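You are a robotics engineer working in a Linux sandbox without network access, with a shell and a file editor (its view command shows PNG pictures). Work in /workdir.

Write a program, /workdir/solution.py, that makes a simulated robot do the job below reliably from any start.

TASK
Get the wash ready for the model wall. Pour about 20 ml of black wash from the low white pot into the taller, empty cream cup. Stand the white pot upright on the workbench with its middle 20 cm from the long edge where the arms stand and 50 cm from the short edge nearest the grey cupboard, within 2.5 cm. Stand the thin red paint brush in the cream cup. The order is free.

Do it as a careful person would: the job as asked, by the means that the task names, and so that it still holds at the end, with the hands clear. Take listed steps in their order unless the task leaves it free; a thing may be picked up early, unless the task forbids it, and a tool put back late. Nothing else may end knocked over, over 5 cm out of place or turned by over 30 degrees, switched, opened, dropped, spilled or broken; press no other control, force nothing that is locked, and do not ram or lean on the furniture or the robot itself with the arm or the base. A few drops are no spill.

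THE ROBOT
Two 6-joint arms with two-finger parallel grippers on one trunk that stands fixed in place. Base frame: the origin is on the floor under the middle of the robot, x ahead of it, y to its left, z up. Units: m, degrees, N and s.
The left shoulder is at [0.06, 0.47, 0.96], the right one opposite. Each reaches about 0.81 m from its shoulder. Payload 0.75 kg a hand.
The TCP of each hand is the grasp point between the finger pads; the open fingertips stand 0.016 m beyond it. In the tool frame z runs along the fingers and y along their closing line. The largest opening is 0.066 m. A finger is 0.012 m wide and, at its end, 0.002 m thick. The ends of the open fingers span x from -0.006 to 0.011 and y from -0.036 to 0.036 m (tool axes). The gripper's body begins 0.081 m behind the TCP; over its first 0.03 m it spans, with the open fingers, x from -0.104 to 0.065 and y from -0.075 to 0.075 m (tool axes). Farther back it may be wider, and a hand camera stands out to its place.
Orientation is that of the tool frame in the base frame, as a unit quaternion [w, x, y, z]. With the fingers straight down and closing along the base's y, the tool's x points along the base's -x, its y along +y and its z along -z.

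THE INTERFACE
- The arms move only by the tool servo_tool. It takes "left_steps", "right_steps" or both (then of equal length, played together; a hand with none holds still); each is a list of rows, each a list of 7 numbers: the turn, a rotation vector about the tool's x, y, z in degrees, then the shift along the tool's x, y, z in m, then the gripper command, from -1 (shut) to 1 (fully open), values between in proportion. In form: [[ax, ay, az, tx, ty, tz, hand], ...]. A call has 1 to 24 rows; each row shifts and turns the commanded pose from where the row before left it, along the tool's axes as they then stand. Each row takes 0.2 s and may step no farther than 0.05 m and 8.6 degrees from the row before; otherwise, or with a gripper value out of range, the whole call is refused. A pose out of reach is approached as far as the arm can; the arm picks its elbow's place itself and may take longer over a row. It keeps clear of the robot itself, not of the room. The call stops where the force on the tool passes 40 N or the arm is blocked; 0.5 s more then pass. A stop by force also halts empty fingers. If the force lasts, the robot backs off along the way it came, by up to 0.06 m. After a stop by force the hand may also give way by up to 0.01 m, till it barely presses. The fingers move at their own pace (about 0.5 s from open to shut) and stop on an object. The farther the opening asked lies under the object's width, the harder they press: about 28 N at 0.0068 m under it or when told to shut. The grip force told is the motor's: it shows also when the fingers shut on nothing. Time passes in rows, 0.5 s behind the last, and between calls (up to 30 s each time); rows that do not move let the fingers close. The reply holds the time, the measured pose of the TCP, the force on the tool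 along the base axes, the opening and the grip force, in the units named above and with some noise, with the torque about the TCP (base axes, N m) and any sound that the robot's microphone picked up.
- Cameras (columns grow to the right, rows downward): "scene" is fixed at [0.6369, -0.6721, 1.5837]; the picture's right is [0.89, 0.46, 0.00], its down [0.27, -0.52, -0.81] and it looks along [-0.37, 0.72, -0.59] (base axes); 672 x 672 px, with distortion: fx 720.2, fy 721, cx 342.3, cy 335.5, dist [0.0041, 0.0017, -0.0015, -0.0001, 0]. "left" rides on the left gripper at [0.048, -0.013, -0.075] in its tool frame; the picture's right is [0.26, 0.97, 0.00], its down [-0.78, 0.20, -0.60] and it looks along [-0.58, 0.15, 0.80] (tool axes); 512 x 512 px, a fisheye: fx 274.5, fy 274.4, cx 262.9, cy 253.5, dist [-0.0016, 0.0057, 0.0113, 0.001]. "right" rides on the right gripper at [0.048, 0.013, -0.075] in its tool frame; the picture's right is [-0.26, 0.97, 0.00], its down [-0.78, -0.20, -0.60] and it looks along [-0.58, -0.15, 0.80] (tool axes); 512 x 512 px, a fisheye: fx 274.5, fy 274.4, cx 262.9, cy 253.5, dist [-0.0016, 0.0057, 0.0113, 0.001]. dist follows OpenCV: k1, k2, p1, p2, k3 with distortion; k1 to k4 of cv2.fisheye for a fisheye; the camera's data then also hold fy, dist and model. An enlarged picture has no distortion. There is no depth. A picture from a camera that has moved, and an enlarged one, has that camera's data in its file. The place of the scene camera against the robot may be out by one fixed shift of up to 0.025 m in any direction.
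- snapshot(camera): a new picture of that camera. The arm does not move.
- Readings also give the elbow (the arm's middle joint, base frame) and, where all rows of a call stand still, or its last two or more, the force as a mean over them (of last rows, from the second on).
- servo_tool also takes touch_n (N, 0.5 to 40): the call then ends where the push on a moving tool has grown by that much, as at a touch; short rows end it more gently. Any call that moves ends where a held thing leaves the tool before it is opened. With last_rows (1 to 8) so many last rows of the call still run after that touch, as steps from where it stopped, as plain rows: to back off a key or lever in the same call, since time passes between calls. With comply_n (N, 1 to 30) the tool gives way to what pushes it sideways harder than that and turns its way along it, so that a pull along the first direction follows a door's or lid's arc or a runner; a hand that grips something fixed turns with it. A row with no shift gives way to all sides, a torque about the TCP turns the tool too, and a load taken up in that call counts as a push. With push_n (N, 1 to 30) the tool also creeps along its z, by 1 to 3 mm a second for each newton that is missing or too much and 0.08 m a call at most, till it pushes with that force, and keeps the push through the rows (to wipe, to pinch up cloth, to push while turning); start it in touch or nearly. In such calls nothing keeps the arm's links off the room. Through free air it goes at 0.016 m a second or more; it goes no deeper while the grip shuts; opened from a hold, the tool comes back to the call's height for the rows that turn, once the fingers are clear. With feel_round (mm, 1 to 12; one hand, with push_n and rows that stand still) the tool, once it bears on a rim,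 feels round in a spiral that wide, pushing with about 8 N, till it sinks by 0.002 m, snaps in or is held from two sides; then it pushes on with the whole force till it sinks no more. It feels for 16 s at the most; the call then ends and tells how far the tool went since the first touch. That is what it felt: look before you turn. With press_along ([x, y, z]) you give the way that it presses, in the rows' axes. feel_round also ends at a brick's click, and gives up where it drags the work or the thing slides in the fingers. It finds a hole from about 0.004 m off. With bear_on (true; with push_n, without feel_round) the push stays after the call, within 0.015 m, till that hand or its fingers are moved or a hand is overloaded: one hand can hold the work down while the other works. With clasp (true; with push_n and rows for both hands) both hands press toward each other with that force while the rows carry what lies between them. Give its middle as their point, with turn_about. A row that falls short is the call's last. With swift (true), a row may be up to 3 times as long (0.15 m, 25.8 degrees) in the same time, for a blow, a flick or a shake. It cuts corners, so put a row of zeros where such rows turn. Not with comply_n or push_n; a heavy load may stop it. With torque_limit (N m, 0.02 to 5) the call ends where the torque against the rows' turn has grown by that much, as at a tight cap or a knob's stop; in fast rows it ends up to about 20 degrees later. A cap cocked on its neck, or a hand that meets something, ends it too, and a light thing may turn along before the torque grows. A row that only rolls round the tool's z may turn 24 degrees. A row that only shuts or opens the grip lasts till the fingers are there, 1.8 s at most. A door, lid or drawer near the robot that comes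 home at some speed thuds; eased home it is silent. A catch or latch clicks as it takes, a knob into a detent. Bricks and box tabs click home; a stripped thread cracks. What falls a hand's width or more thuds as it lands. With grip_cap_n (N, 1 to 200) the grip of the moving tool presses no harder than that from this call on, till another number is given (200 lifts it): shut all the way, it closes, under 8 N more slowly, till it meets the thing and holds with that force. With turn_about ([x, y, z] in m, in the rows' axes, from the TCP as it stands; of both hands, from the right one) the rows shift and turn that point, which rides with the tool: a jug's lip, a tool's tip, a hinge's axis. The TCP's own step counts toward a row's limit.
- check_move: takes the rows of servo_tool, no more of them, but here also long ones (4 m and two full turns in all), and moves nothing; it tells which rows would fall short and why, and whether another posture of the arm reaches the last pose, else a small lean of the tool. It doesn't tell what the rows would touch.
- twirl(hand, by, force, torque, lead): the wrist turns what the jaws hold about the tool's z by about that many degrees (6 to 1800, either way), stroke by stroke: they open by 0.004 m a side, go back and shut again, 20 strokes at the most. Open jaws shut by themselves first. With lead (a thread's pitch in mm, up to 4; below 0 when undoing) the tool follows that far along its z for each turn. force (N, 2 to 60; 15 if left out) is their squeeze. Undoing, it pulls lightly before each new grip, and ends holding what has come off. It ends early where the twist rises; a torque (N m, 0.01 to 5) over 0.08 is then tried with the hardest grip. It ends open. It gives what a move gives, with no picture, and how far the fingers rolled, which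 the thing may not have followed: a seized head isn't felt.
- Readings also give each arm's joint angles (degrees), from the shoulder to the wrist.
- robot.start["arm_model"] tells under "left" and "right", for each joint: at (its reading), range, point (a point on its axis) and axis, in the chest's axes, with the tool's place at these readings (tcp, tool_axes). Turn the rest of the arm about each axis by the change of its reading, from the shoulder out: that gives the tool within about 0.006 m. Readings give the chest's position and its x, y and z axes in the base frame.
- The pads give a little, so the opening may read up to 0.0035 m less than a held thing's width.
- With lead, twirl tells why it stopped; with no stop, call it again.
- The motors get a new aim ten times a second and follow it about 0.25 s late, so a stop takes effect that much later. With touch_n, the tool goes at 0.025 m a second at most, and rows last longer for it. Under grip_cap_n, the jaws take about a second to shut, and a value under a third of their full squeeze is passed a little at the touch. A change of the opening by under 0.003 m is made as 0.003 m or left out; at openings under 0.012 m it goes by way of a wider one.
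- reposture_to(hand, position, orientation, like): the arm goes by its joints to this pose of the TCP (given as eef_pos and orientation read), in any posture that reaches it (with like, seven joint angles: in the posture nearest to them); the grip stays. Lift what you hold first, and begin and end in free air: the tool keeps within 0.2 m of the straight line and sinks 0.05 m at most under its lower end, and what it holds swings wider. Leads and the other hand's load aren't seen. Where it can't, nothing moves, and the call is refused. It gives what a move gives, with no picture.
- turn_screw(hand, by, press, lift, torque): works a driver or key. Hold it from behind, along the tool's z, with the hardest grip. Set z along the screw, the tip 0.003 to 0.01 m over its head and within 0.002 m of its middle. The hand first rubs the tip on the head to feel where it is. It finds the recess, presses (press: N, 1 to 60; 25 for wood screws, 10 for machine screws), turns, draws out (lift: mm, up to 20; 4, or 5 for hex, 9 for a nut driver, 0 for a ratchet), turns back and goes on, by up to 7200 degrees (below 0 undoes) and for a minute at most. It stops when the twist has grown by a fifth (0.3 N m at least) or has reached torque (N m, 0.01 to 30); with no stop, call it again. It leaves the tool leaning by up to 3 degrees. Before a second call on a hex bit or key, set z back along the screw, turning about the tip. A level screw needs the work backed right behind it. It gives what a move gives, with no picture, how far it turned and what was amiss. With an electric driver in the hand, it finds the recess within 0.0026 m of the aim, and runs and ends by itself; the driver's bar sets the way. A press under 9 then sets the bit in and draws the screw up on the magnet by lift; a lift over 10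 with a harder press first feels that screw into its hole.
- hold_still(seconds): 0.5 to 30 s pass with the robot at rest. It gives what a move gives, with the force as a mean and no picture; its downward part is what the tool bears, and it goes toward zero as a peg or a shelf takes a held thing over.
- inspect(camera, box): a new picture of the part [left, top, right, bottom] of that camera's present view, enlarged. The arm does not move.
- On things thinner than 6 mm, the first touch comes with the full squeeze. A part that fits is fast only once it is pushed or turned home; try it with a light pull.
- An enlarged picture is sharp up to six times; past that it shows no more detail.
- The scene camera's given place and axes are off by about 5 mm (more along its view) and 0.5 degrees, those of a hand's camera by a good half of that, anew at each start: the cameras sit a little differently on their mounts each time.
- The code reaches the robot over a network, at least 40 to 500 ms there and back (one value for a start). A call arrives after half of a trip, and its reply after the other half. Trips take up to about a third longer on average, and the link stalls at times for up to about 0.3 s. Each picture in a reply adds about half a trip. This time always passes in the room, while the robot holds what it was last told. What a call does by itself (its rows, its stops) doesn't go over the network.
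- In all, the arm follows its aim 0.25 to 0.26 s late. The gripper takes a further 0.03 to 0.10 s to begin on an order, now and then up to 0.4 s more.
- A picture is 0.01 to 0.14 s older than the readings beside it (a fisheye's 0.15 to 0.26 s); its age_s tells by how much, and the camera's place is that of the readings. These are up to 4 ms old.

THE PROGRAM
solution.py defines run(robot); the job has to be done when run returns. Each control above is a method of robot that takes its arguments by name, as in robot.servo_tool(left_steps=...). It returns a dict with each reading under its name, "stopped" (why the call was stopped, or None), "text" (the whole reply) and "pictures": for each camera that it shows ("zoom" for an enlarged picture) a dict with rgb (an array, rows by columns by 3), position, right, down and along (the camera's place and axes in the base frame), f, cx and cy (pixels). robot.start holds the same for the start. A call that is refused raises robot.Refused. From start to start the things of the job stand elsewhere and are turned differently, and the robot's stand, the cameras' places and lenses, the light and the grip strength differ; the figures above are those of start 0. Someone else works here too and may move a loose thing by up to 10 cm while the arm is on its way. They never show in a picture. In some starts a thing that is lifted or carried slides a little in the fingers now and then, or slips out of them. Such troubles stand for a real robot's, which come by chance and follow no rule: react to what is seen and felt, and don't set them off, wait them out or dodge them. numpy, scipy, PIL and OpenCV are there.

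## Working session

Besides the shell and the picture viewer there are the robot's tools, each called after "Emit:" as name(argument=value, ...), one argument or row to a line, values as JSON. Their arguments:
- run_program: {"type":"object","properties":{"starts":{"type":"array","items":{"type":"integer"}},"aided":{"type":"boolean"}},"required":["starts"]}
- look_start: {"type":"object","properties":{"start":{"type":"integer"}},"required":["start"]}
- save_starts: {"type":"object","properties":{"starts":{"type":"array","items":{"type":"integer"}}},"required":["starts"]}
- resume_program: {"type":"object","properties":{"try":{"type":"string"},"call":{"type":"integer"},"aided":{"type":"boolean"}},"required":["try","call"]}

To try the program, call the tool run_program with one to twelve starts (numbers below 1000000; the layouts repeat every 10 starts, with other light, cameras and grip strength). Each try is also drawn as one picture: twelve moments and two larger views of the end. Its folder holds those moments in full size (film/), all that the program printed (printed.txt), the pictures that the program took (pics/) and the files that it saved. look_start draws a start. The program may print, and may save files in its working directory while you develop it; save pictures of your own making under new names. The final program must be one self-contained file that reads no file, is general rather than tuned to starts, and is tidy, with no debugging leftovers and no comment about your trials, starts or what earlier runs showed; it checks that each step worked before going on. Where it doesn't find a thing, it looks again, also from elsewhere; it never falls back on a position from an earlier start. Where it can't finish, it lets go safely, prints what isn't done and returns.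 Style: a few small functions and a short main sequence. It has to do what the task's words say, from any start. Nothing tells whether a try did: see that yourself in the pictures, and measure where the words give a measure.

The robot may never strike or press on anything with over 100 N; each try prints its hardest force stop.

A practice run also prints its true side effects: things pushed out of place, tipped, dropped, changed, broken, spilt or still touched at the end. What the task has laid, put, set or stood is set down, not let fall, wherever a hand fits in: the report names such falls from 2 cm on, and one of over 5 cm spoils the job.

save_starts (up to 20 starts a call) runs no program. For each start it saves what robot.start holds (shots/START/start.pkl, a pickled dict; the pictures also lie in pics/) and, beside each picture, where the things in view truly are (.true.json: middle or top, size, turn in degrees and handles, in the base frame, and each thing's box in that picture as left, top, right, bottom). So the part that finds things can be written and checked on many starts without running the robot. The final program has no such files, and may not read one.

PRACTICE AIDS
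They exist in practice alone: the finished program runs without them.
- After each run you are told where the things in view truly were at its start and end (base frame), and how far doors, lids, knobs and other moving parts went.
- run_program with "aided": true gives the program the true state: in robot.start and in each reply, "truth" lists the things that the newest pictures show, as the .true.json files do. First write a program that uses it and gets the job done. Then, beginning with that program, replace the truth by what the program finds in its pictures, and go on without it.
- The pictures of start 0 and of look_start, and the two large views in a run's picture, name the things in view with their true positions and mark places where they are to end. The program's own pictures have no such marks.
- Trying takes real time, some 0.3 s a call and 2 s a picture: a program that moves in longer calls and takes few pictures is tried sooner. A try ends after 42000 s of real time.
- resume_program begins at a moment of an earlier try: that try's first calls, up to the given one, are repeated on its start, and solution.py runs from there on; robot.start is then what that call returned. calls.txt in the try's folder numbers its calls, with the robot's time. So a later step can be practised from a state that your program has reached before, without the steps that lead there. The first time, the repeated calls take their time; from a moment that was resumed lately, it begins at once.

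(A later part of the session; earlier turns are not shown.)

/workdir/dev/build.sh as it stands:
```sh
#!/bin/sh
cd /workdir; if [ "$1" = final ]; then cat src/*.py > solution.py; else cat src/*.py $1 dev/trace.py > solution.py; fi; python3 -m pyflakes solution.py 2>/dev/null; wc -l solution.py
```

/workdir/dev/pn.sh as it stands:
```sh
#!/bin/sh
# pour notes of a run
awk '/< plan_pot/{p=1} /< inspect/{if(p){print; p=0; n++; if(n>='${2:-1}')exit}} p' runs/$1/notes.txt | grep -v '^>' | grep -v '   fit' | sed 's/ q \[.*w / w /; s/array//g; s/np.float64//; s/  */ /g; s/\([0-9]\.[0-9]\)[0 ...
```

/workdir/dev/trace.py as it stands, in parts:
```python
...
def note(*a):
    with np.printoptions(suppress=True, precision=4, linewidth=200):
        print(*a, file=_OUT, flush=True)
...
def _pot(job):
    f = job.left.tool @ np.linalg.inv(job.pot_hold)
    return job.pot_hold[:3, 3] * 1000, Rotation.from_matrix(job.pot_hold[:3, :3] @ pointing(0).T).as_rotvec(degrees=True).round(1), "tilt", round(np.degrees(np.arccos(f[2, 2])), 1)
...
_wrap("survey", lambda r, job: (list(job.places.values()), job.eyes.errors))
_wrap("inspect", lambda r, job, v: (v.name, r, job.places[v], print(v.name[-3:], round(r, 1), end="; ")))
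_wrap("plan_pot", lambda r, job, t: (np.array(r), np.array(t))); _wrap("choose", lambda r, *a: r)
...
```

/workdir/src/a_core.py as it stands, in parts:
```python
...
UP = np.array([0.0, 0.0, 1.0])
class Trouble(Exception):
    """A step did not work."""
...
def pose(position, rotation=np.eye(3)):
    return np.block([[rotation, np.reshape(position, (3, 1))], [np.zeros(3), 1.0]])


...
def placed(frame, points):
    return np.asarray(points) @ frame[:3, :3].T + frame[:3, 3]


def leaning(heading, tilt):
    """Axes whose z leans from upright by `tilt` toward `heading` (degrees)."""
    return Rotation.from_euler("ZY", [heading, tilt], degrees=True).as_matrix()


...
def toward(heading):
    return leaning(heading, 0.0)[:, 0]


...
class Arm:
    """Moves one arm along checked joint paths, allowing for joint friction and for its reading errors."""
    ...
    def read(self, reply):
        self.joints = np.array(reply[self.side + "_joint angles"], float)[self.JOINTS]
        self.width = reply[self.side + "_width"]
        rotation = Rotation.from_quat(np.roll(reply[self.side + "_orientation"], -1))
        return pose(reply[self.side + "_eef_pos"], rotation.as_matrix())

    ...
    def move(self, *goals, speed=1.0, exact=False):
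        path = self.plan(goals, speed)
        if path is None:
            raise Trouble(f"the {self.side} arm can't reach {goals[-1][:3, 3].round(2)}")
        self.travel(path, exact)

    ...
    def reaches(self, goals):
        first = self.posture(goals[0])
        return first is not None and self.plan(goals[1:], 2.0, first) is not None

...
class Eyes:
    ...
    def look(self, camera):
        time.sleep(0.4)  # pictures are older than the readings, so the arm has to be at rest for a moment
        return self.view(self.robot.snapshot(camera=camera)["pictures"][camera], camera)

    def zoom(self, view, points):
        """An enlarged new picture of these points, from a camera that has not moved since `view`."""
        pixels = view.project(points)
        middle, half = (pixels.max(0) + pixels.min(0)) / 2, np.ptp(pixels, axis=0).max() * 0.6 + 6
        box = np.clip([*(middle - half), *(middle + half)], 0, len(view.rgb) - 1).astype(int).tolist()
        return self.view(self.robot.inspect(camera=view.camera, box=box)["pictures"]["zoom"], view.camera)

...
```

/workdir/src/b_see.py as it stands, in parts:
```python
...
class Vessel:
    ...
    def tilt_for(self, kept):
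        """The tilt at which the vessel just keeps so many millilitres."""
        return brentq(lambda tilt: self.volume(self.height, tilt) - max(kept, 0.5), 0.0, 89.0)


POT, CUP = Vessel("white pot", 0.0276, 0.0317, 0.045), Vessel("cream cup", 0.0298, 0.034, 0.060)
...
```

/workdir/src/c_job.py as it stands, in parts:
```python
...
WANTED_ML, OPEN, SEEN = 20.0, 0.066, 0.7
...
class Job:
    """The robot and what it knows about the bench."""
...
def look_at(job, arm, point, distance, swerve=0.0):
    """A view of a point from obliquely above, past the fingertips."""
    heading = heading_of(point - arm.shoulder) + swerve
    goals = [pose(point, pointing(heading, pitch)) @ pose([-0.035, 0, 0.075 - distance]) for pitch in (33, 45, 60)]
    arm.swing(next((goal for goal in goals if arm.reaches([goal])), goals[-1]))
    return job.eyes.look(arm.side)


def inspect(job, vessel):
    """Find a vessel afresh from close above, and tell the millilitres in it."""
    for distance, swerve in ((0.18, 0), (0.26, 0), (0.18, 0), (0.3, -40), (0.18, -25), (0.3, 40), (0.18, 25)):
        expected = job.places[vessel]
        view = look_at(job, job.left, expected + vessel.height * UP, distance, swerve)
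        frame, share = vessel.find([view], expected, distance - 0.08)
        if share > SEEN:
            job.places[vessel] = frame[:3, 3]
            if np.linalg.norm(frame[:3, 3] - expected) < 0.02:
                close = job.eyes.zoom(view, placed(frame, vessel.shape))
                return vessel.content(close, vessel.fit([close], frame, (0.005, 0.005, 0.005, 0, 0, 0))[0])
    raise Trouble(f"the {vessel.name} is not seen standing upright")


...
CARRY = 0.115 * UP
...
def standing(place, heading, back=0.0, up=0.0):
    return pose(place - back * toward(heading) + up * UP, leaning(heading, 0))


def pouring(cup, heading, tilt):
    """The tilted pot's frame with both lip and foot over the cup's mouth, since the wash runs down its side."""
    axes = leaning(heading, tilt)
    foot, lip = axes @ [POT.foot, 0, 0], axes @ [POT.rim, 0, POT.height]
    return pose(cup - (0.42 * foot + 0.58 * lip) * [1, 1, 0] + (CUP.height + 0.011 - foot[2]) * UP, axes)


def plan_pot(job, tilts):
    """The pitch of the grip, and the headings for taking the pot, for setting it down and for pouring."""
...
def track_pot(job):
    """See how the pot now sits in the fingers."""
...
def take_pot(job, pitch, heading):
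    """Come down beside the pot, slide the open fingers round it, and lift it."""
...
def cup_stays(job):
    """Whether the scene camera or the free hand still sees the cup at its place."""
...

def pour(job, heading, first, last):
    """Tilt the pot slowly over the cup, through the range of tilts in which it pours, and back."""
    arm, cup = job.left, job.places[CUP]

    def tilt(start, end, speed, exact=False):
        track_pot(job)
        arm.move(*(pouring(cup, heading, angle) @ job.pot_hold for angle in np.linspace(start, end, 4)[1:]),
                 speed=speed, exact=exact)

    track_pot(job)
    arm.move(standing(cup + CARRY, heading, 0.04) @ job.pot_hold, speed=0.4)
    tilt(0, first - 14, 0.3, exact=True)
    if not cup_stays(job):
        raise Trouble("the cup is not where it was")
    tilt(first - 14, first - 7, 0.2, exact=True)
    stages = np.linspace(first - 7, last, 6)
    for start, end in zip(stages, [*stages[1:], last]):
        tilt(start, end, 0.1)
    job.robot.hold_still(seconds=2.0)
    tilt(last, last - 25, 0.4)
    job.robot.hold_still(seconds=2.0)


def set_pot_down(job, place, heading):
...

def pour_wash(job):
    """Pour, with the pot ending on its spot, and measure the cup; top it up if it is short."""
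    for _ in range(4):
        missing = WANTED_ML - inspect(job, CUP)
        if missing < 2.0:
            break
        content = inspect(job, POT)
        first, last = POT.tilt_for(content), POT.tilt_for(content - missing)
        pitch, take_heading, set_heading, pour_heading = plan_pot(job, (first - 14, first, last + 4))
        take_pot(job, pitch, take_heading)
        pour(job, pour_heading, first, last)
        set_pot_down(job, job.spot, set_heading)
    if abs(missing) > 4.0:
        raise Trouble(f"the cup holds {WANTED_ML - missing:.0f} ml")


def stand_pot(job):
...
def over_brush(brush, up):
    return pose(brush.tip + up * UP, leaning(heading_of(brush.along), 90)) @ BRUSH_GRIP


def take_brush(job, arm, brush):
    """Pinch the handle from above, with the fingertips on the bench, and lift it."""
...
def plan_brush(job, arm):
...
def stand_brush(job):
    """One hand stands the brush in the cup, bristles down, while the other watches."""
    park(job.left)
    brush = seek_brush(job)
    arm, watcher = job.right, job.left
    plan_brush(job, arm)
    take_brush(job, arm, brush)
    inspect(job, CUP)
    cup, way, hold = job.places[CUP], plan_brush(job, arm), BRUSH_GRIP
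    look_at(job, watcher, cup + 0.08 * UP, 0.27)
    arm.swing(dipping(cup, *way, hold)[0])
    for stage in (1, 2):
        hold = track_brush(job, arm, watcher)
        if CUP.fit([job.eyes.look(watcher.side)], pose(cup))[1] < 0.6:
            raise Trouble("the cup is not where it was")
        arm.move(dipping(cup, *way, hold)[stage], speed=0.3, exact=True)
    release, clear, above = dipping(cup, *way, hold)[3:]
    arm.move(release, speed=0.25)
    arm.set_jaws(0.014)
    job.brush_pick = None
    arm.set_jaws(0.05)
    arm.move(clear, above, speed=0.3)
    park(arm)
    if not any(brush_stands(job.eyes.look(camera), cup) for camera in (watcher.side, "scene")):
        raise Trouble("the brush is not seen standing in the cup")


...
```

View /workdir/dev/v.png

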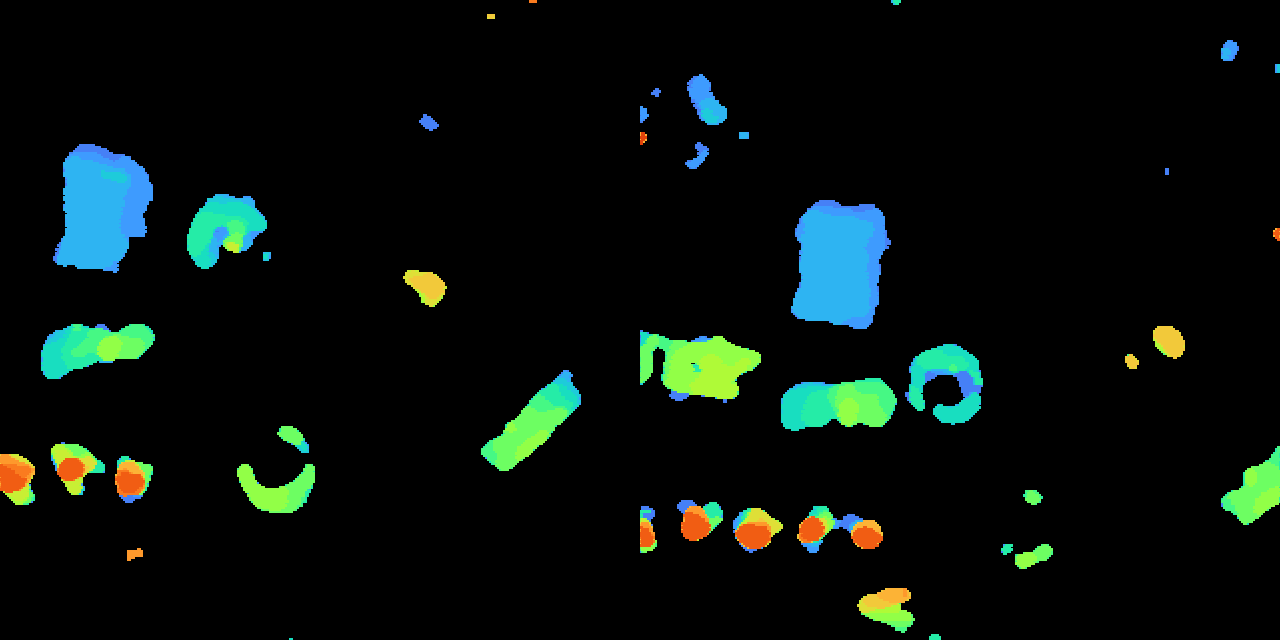

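```bash
cd /workdir && cp -r src dev/src_v1 && python3 - <<'E'
import re
p='src/c_job.py'; s=open(p).read()
def rep(a,b):
    global s
    assert s.count(a)==1,(s.count(a),a); s=s.replace(a,b)
def func(name,new):
    global s
    m=re.search(r'^def %s\(.*?(?=^\n\n|\Z)'%name,s,re.S|re.M); s=s[:m.start()]+new.lstrip('\n')+s[m.end():]
func('pouring','''
def pouring(cup, heading, tilt):
    """The tilted pot's frame with its lip over the cup's middle and its foot just above the cup's rim."""
    axes = leaning(heading, tilt)
    foot, lip = axes @ [POT.foot, 0, 0], axes @ [POT.rim, 0, POT.height]
    return pose(cup + 0.003 * toward(heading) - lip * [1, 1, 0] + (CUP.height + 0.006 - foot[2]) * UP, axes)
''')
func('pour','''
def pour(job, heading, first, last):
    """Line the pot up just short of the tilt at which it starts to pour, then tip it and back in one go."""
    arm, cup, ready = job.left, job.places[CUP], first - 8
    track_pot(job)
    arm.move(standing(cup + CARRY, heading, 0.04) @ job.pot_hold, speed=0.4)
    track_pot(job)
    arm.move(*(pouring(cup + 0.006 * UP, heading, tilt) @ job.pot_hold for tilt in np.linspace(10, ready - 3, 3)),
             speed=0.3, exact=True)
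    if not cup_stays(job):
        raise Trouble("the cup is not where it was")
    track_pot(job)
    arm.move(pouring(cup, heading, ready) @ job.pot_hold, speed=0.3, exact=True)
    tilts = np.r_[np.linspace(ready, last, 11)[1:], [last] * 7, np.linspace(last, ready, 4)[1:]]
    arm.move(*(pouring(cup, heading, tilt) @ job.pot_hold for tilt in tilts), speed=3.0)
    job.robot.hold_still(seconds=2.0)
''')
func('pour_wash','''
def pour_wash(job):
    """Pour, with the pot ending on its spot, and measure the cup; top it up if it is clearly short."""
    for pours_left in (2, 1, 0):
        missing = WANTED_ML - inspect(job, CUP, job.left)
        if missing < 3.0 or not pours_left:
            break
        content = inspect(job, POT, job.left)
        first, last = POT.tilt_for(content), POT.tilt_for(content - missing) + 1.0  # the wash stands over the lip
        pitch, take_heading, set_heading, pour_heading = plan_pot(job, (10, first, last + 4))
        take_pot(job, pitch, take_heading)
        pour(job, pour_heading, first, last)
        set_pot_down(job, job.spot, set_heading)
    if abs(missing) > 5.0:
        raise Trouble(f"the cup holds {WANTED_ML - missing:.0f} ml")
''')
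rep('def inspect(job, vessel):','def inspect(job, vessel, arm):')
rep('look_at(job, job.left, expected','look_at(job, arm, expected')
rep('        inspect(job, POT)\n','        inspect(job, POT, job.left)\n')
rep('''    arm, watcher = job.right, job.left
    plan_brush(job, arm)
    take_brush(job, arm, brush)
    inspect(job, CUP)
''','''    arm, watcher = job.right, job.left
    if not arm.reaches([over_brush(brush, 0.14), over_brush(brush, -0.01)]):
        arm, watcher = watcher, arm
    plan_brush(job, arm)
    take_brush(job, arm, brush)
    inspect(job, CUP, watcher)
''')
open(p,'w').write(s)
E
grep -n "def seek_brush" -A9 src/c_job.py; dev/pn.sh 012_start31 3 | head -70
```

```text
252:def seek_brush(job):
253-    grid = plane_grid((0.6, 0.0), 0.5, 0.001, BRUSH_Z)
254-    views = chain([job.eyes.look("scene")], tour(job, job.right), tour(job, job.left))
255-    brush = next(filter(None, (find_brush(view, grid) for view in views)), None)
256-    if brush is None:
257-        raise Trouble("the red brush is not seen")
258-    return brush
259-
260-
261-def over_brush(brush, up):
< plan_pot 2.1s (([ 30. , -1.155 , -24.5, -107.3]), ([26.6, 40.6, 57.9]))
 mv 53 left 156.6 [0.6 0.248 1.005] err [-0.3 -1.6 0.4] [-0.1 0.2 -0.4] w 0.0661
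 mv 54 left 158.4 [0.6 0.247 0.966] err [-0.4 -2.3 1.2] [-0. 0.1 -0.4] w 0.0661
 mv 55 left 159.3 [0.6 0.248 0.963] err [-0.3 -1.9 -1.1] [-0.2 -0. -0. ] w 0.0661
 mv 56 left 160.3 [0.601 0.249 0.963] err [-0. -0.5 -1.2] [0. 0. 0.] w 0.0661
 mv 58 left 163.0 [0.602 0.25 0.931] err [1.2 0.4 1.6] [ 0.1 -0. -0. ] w 0.0661
 mv 59 left 163.9 [0.601 0.25 0.929] err [0.8 1. 0. ] [0.2 0. 0.1] w 0.0661
 mv 61 left 166.5 [0.6 0.25 0.893] err [-0.5 0.4 -0.8] [-0. -0.1 -0.1] w 0.0661
 mv 63 left 168.7 [0.612 0.249 0.894] err [-0.4 -0.3 -0.1] [ 0.1 0.2 -0. ] w 0.0661
 mv 65 left 171.9 [0.633 0.25 0.894] err [ 0.4 1.4 -0.4] [0.2 0.3 0.1] w 0.0661
< track_pot 0.4s (([ 1.8, -0.246 , 36.4]), ([ -0.5, -28. , 0.1]), 'tilt', (1.8))
 mv 68 left 176.1 [0.633 0.249 0.91 ] err [-0.3 0.5 -5.6] [0.3 0.5 0.2] w 0.0581
< track_pot 0.2s (([ 2.0, -0.3, 36.9]), ([ -0.6, -26.9, 0.1]), 'tilt', (0.7))
 mv 70 left 180.3 [0.634 0.248 1.005] err [ 1. -0.4 -5.6] [ 0.3 0.4 -0.2] w 0.0581
< track_pot 0.2s (([ 2.2, -0.3, 37.0]), ([ -0.6, -26.1, 0.1]), 'tilt', (0.4))
 mv 73 left 192.3 [0.422 0.238 1.007] err [ 0.2 0.1 -3.2] [0.5 0.3 0.3] w 0.0581
< track_pot 0.2s (([ 1.9, -0.1, 36.4]), ([ -1. , -25.9, 0.2]), 'tilt', (0.1))
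 mv 75 left 197.6 [0.418 0.222 0.974] err [0.5 0.2 1.2] [ 0.1 -0.3 0.2] w 0.0574
< cup_stays 0.1s True
< track_pot 0.3s (([ 2.9, -0.6, 35.9]), ([ -1.2, -25.7, 0.3]), 'tilt', (26.6))
 mv 79 left 202.4 [0.415 0.218 0.973] err [-1. -0.1 0.2] [-0. -0. 0.1] w 0.0574
< track_pot 0.2s (([ 3.404 , -0.5, 35.8]), ([ -1.3, -24.8, 0.3]), 'tilt', (32.8))
 mv 81 left 206.2 [0.415 0.216 0.973] err [-0.5 -0.2 0.9] [-0. -0.2 0. ] w 0.0574
< track_pot 0.2s (([ 3.441 , -0.6, 36.5]), ([ -1.4, -24.7, 0.3]), 'tilt', (37.6))
 mv 83 left 209.7 [0.414 0.214 0.972] err [-0.5 -0.7 -0.1] [-0.2 -0.1 0.1] w 0.0574
< track_pot 0.2s (([ 3.2, -0.8, 36.0]), ([ -1. , -25.2, 0.2]), 'tilt', (42.1))
 mv 85 left 213.0 [0.414 0.213 0.972] err [0.2 0. 0.7] [-0.2 -0. 0.1] w 0.0574
< track_pot 0.2s (([ 3.4, -0.7, 35.8]), ([ -1. , -24.4, 0.2]), 'tilt', (44.9))
 mv 87 left 216.9 [0.413 0.211 0.97 ] err [-0.3 -0.3 -0.5] [ 0.2 0.2 -0.1] w 0.0574
< track_pot 0.3s (([ 3.0, -0.4, 35.82 ]), ([ -1.3, -25.2, 0.3]), 'tilt', (50.8))
 mv 89 left 220.3 [0.413 0.211 0.969] err [ 0.1 1. -1. ] [ 0.2 0.1 -0. ] w 0.0574
< track_pot 0.3s (([ 3.1, -0.9, 35.5]), ([ -1.5, -24.8, 0.3]), 'tilt', (53.7))
 mv 91 left 222.7 [0.414 0.211 0.97 ] err [ 0.8 0.4 -0.3] [-0.3 0. -0.2] w 0.0574
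< track_pot 0.3s (([ 3.1, -0.6, 35.9]), ([ -1.6, -24.3, 0.3]), 'tilt', (53.1))
 mv 94 left 229.9 [0.417 0.221 0.969] err [ 0.4 0.3 -3.5] [ 0.5 0. -0.2] w 0.0574
 mv 96 left 236.0 [0.422 0.238 1.008] err [-0.1 1. -2.8] [ 0.4 -0.1 0.1] w 0.0574
< track_pot 0.2s (([ 2.8, 0.8, 35.3]), ([ -1.5, -24.9, 0.3]), 'tilt', (1.1))
 mv 99 left 245.9 [0.552 0.246 1.009] err [-2.2 1. -1.1] [ 0.3 0.2 -0.1] w 0.0574
 mv 100 left 246.9 [0.553 0.244 1.01 ] err [-1.3 -1.4 -0.7] [ 0. 0.2 -0.2] w 0.0574
 mv 101 left 247.9 [0.556 0.245 1.013] err [ 1.8 -0. 2.3] [-0.3 -0.1 0.3] w 0.0574
 mv 102 left 248.9 [0.556 0.246 1.01 ] err [ 1.3 0.5 -0. ] [ 0. -0.3 0.2] w 0.0574
< track_pot 0.2s (([ 3.3, -0.2, 37.558 ]), ([ -0.8, -25.5, 0.2]), 'tilt', (0.7))
 mv 104 left 252.4 [0.555 0.243 0.939] err [ 0.2 -0.3 1.8] [-0.2 0.3 0.1] w 0.0574
< track_pot 0.2s (([ 3.3, -0.9, 36.3]), ([ -0.5, -25.3, 0.1]), 'tilt', (0.5))
 mv 106 left 255.3 [0.554 0.243 0.909] err [-0.5 -0. 0.7] [-0.4 0.3 0.1] w 0.0574
STOP 107 stopped in row 12 (left hand): the force on the tool changed by as much as was asked; the commanded pose now lies on the 
 mv 107 left 258.4 [0.555 0.242 0.895] err [ 1.7 -1.4 16.2] [-0.1 -0.5 0. ] w 0.0574
 mv 109 left 262.1 [0.54 0.249 0.908] err [ 4. -1.6 1.6] [-0.5 -0.8 0.4] w 0.0661
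 mv 110 left 264.3 [0.539 0.249 0.998] err [-0.3 0. -2.3] [-0.2 -0.5 0.2] w 0.0661
 mv 111 left 266.7 [0.391 0.218 1.027] err [ 1.3 -1.4 2. ] [-0.1 -1.2 0.3] w 0.0661
< inspect 0.4s ('cream cup', (18.13960180121886), ([0.4, 0.2, 0.858 ]), None)
```

```bash
cd /workdir && python3 - <<'E'
p='dev/trace.py'; s=open(p).read()
s=s.replace('lambda r, job, v: (v.name','lambda r, job, v, a: (v.name')
s+='''
_JOB = []
_ji = Job.__init__
Job.__init__ = lambda s, r: (_ji(s, r), _JOB.append(s))[0]
_mv = Arm.move
def _m(self, *g, **k):
    if k.get("speed") == 3.0 and _JOB:
        job = _JOB[0]; f = self.tool @ np.linalg.inv(job.pot_hold)
        z = job.eyes.zoom(job.eyes.look("left"), placed(f, POT.shape)); z.pot = f
        note("READY", z.index, _pot(job))
    return _mv(self, *g, **k)
Arm.move = _m
'''
open(p,'w').write(s)
E
dev/build.sh
```

```text
1033 solution.py
```

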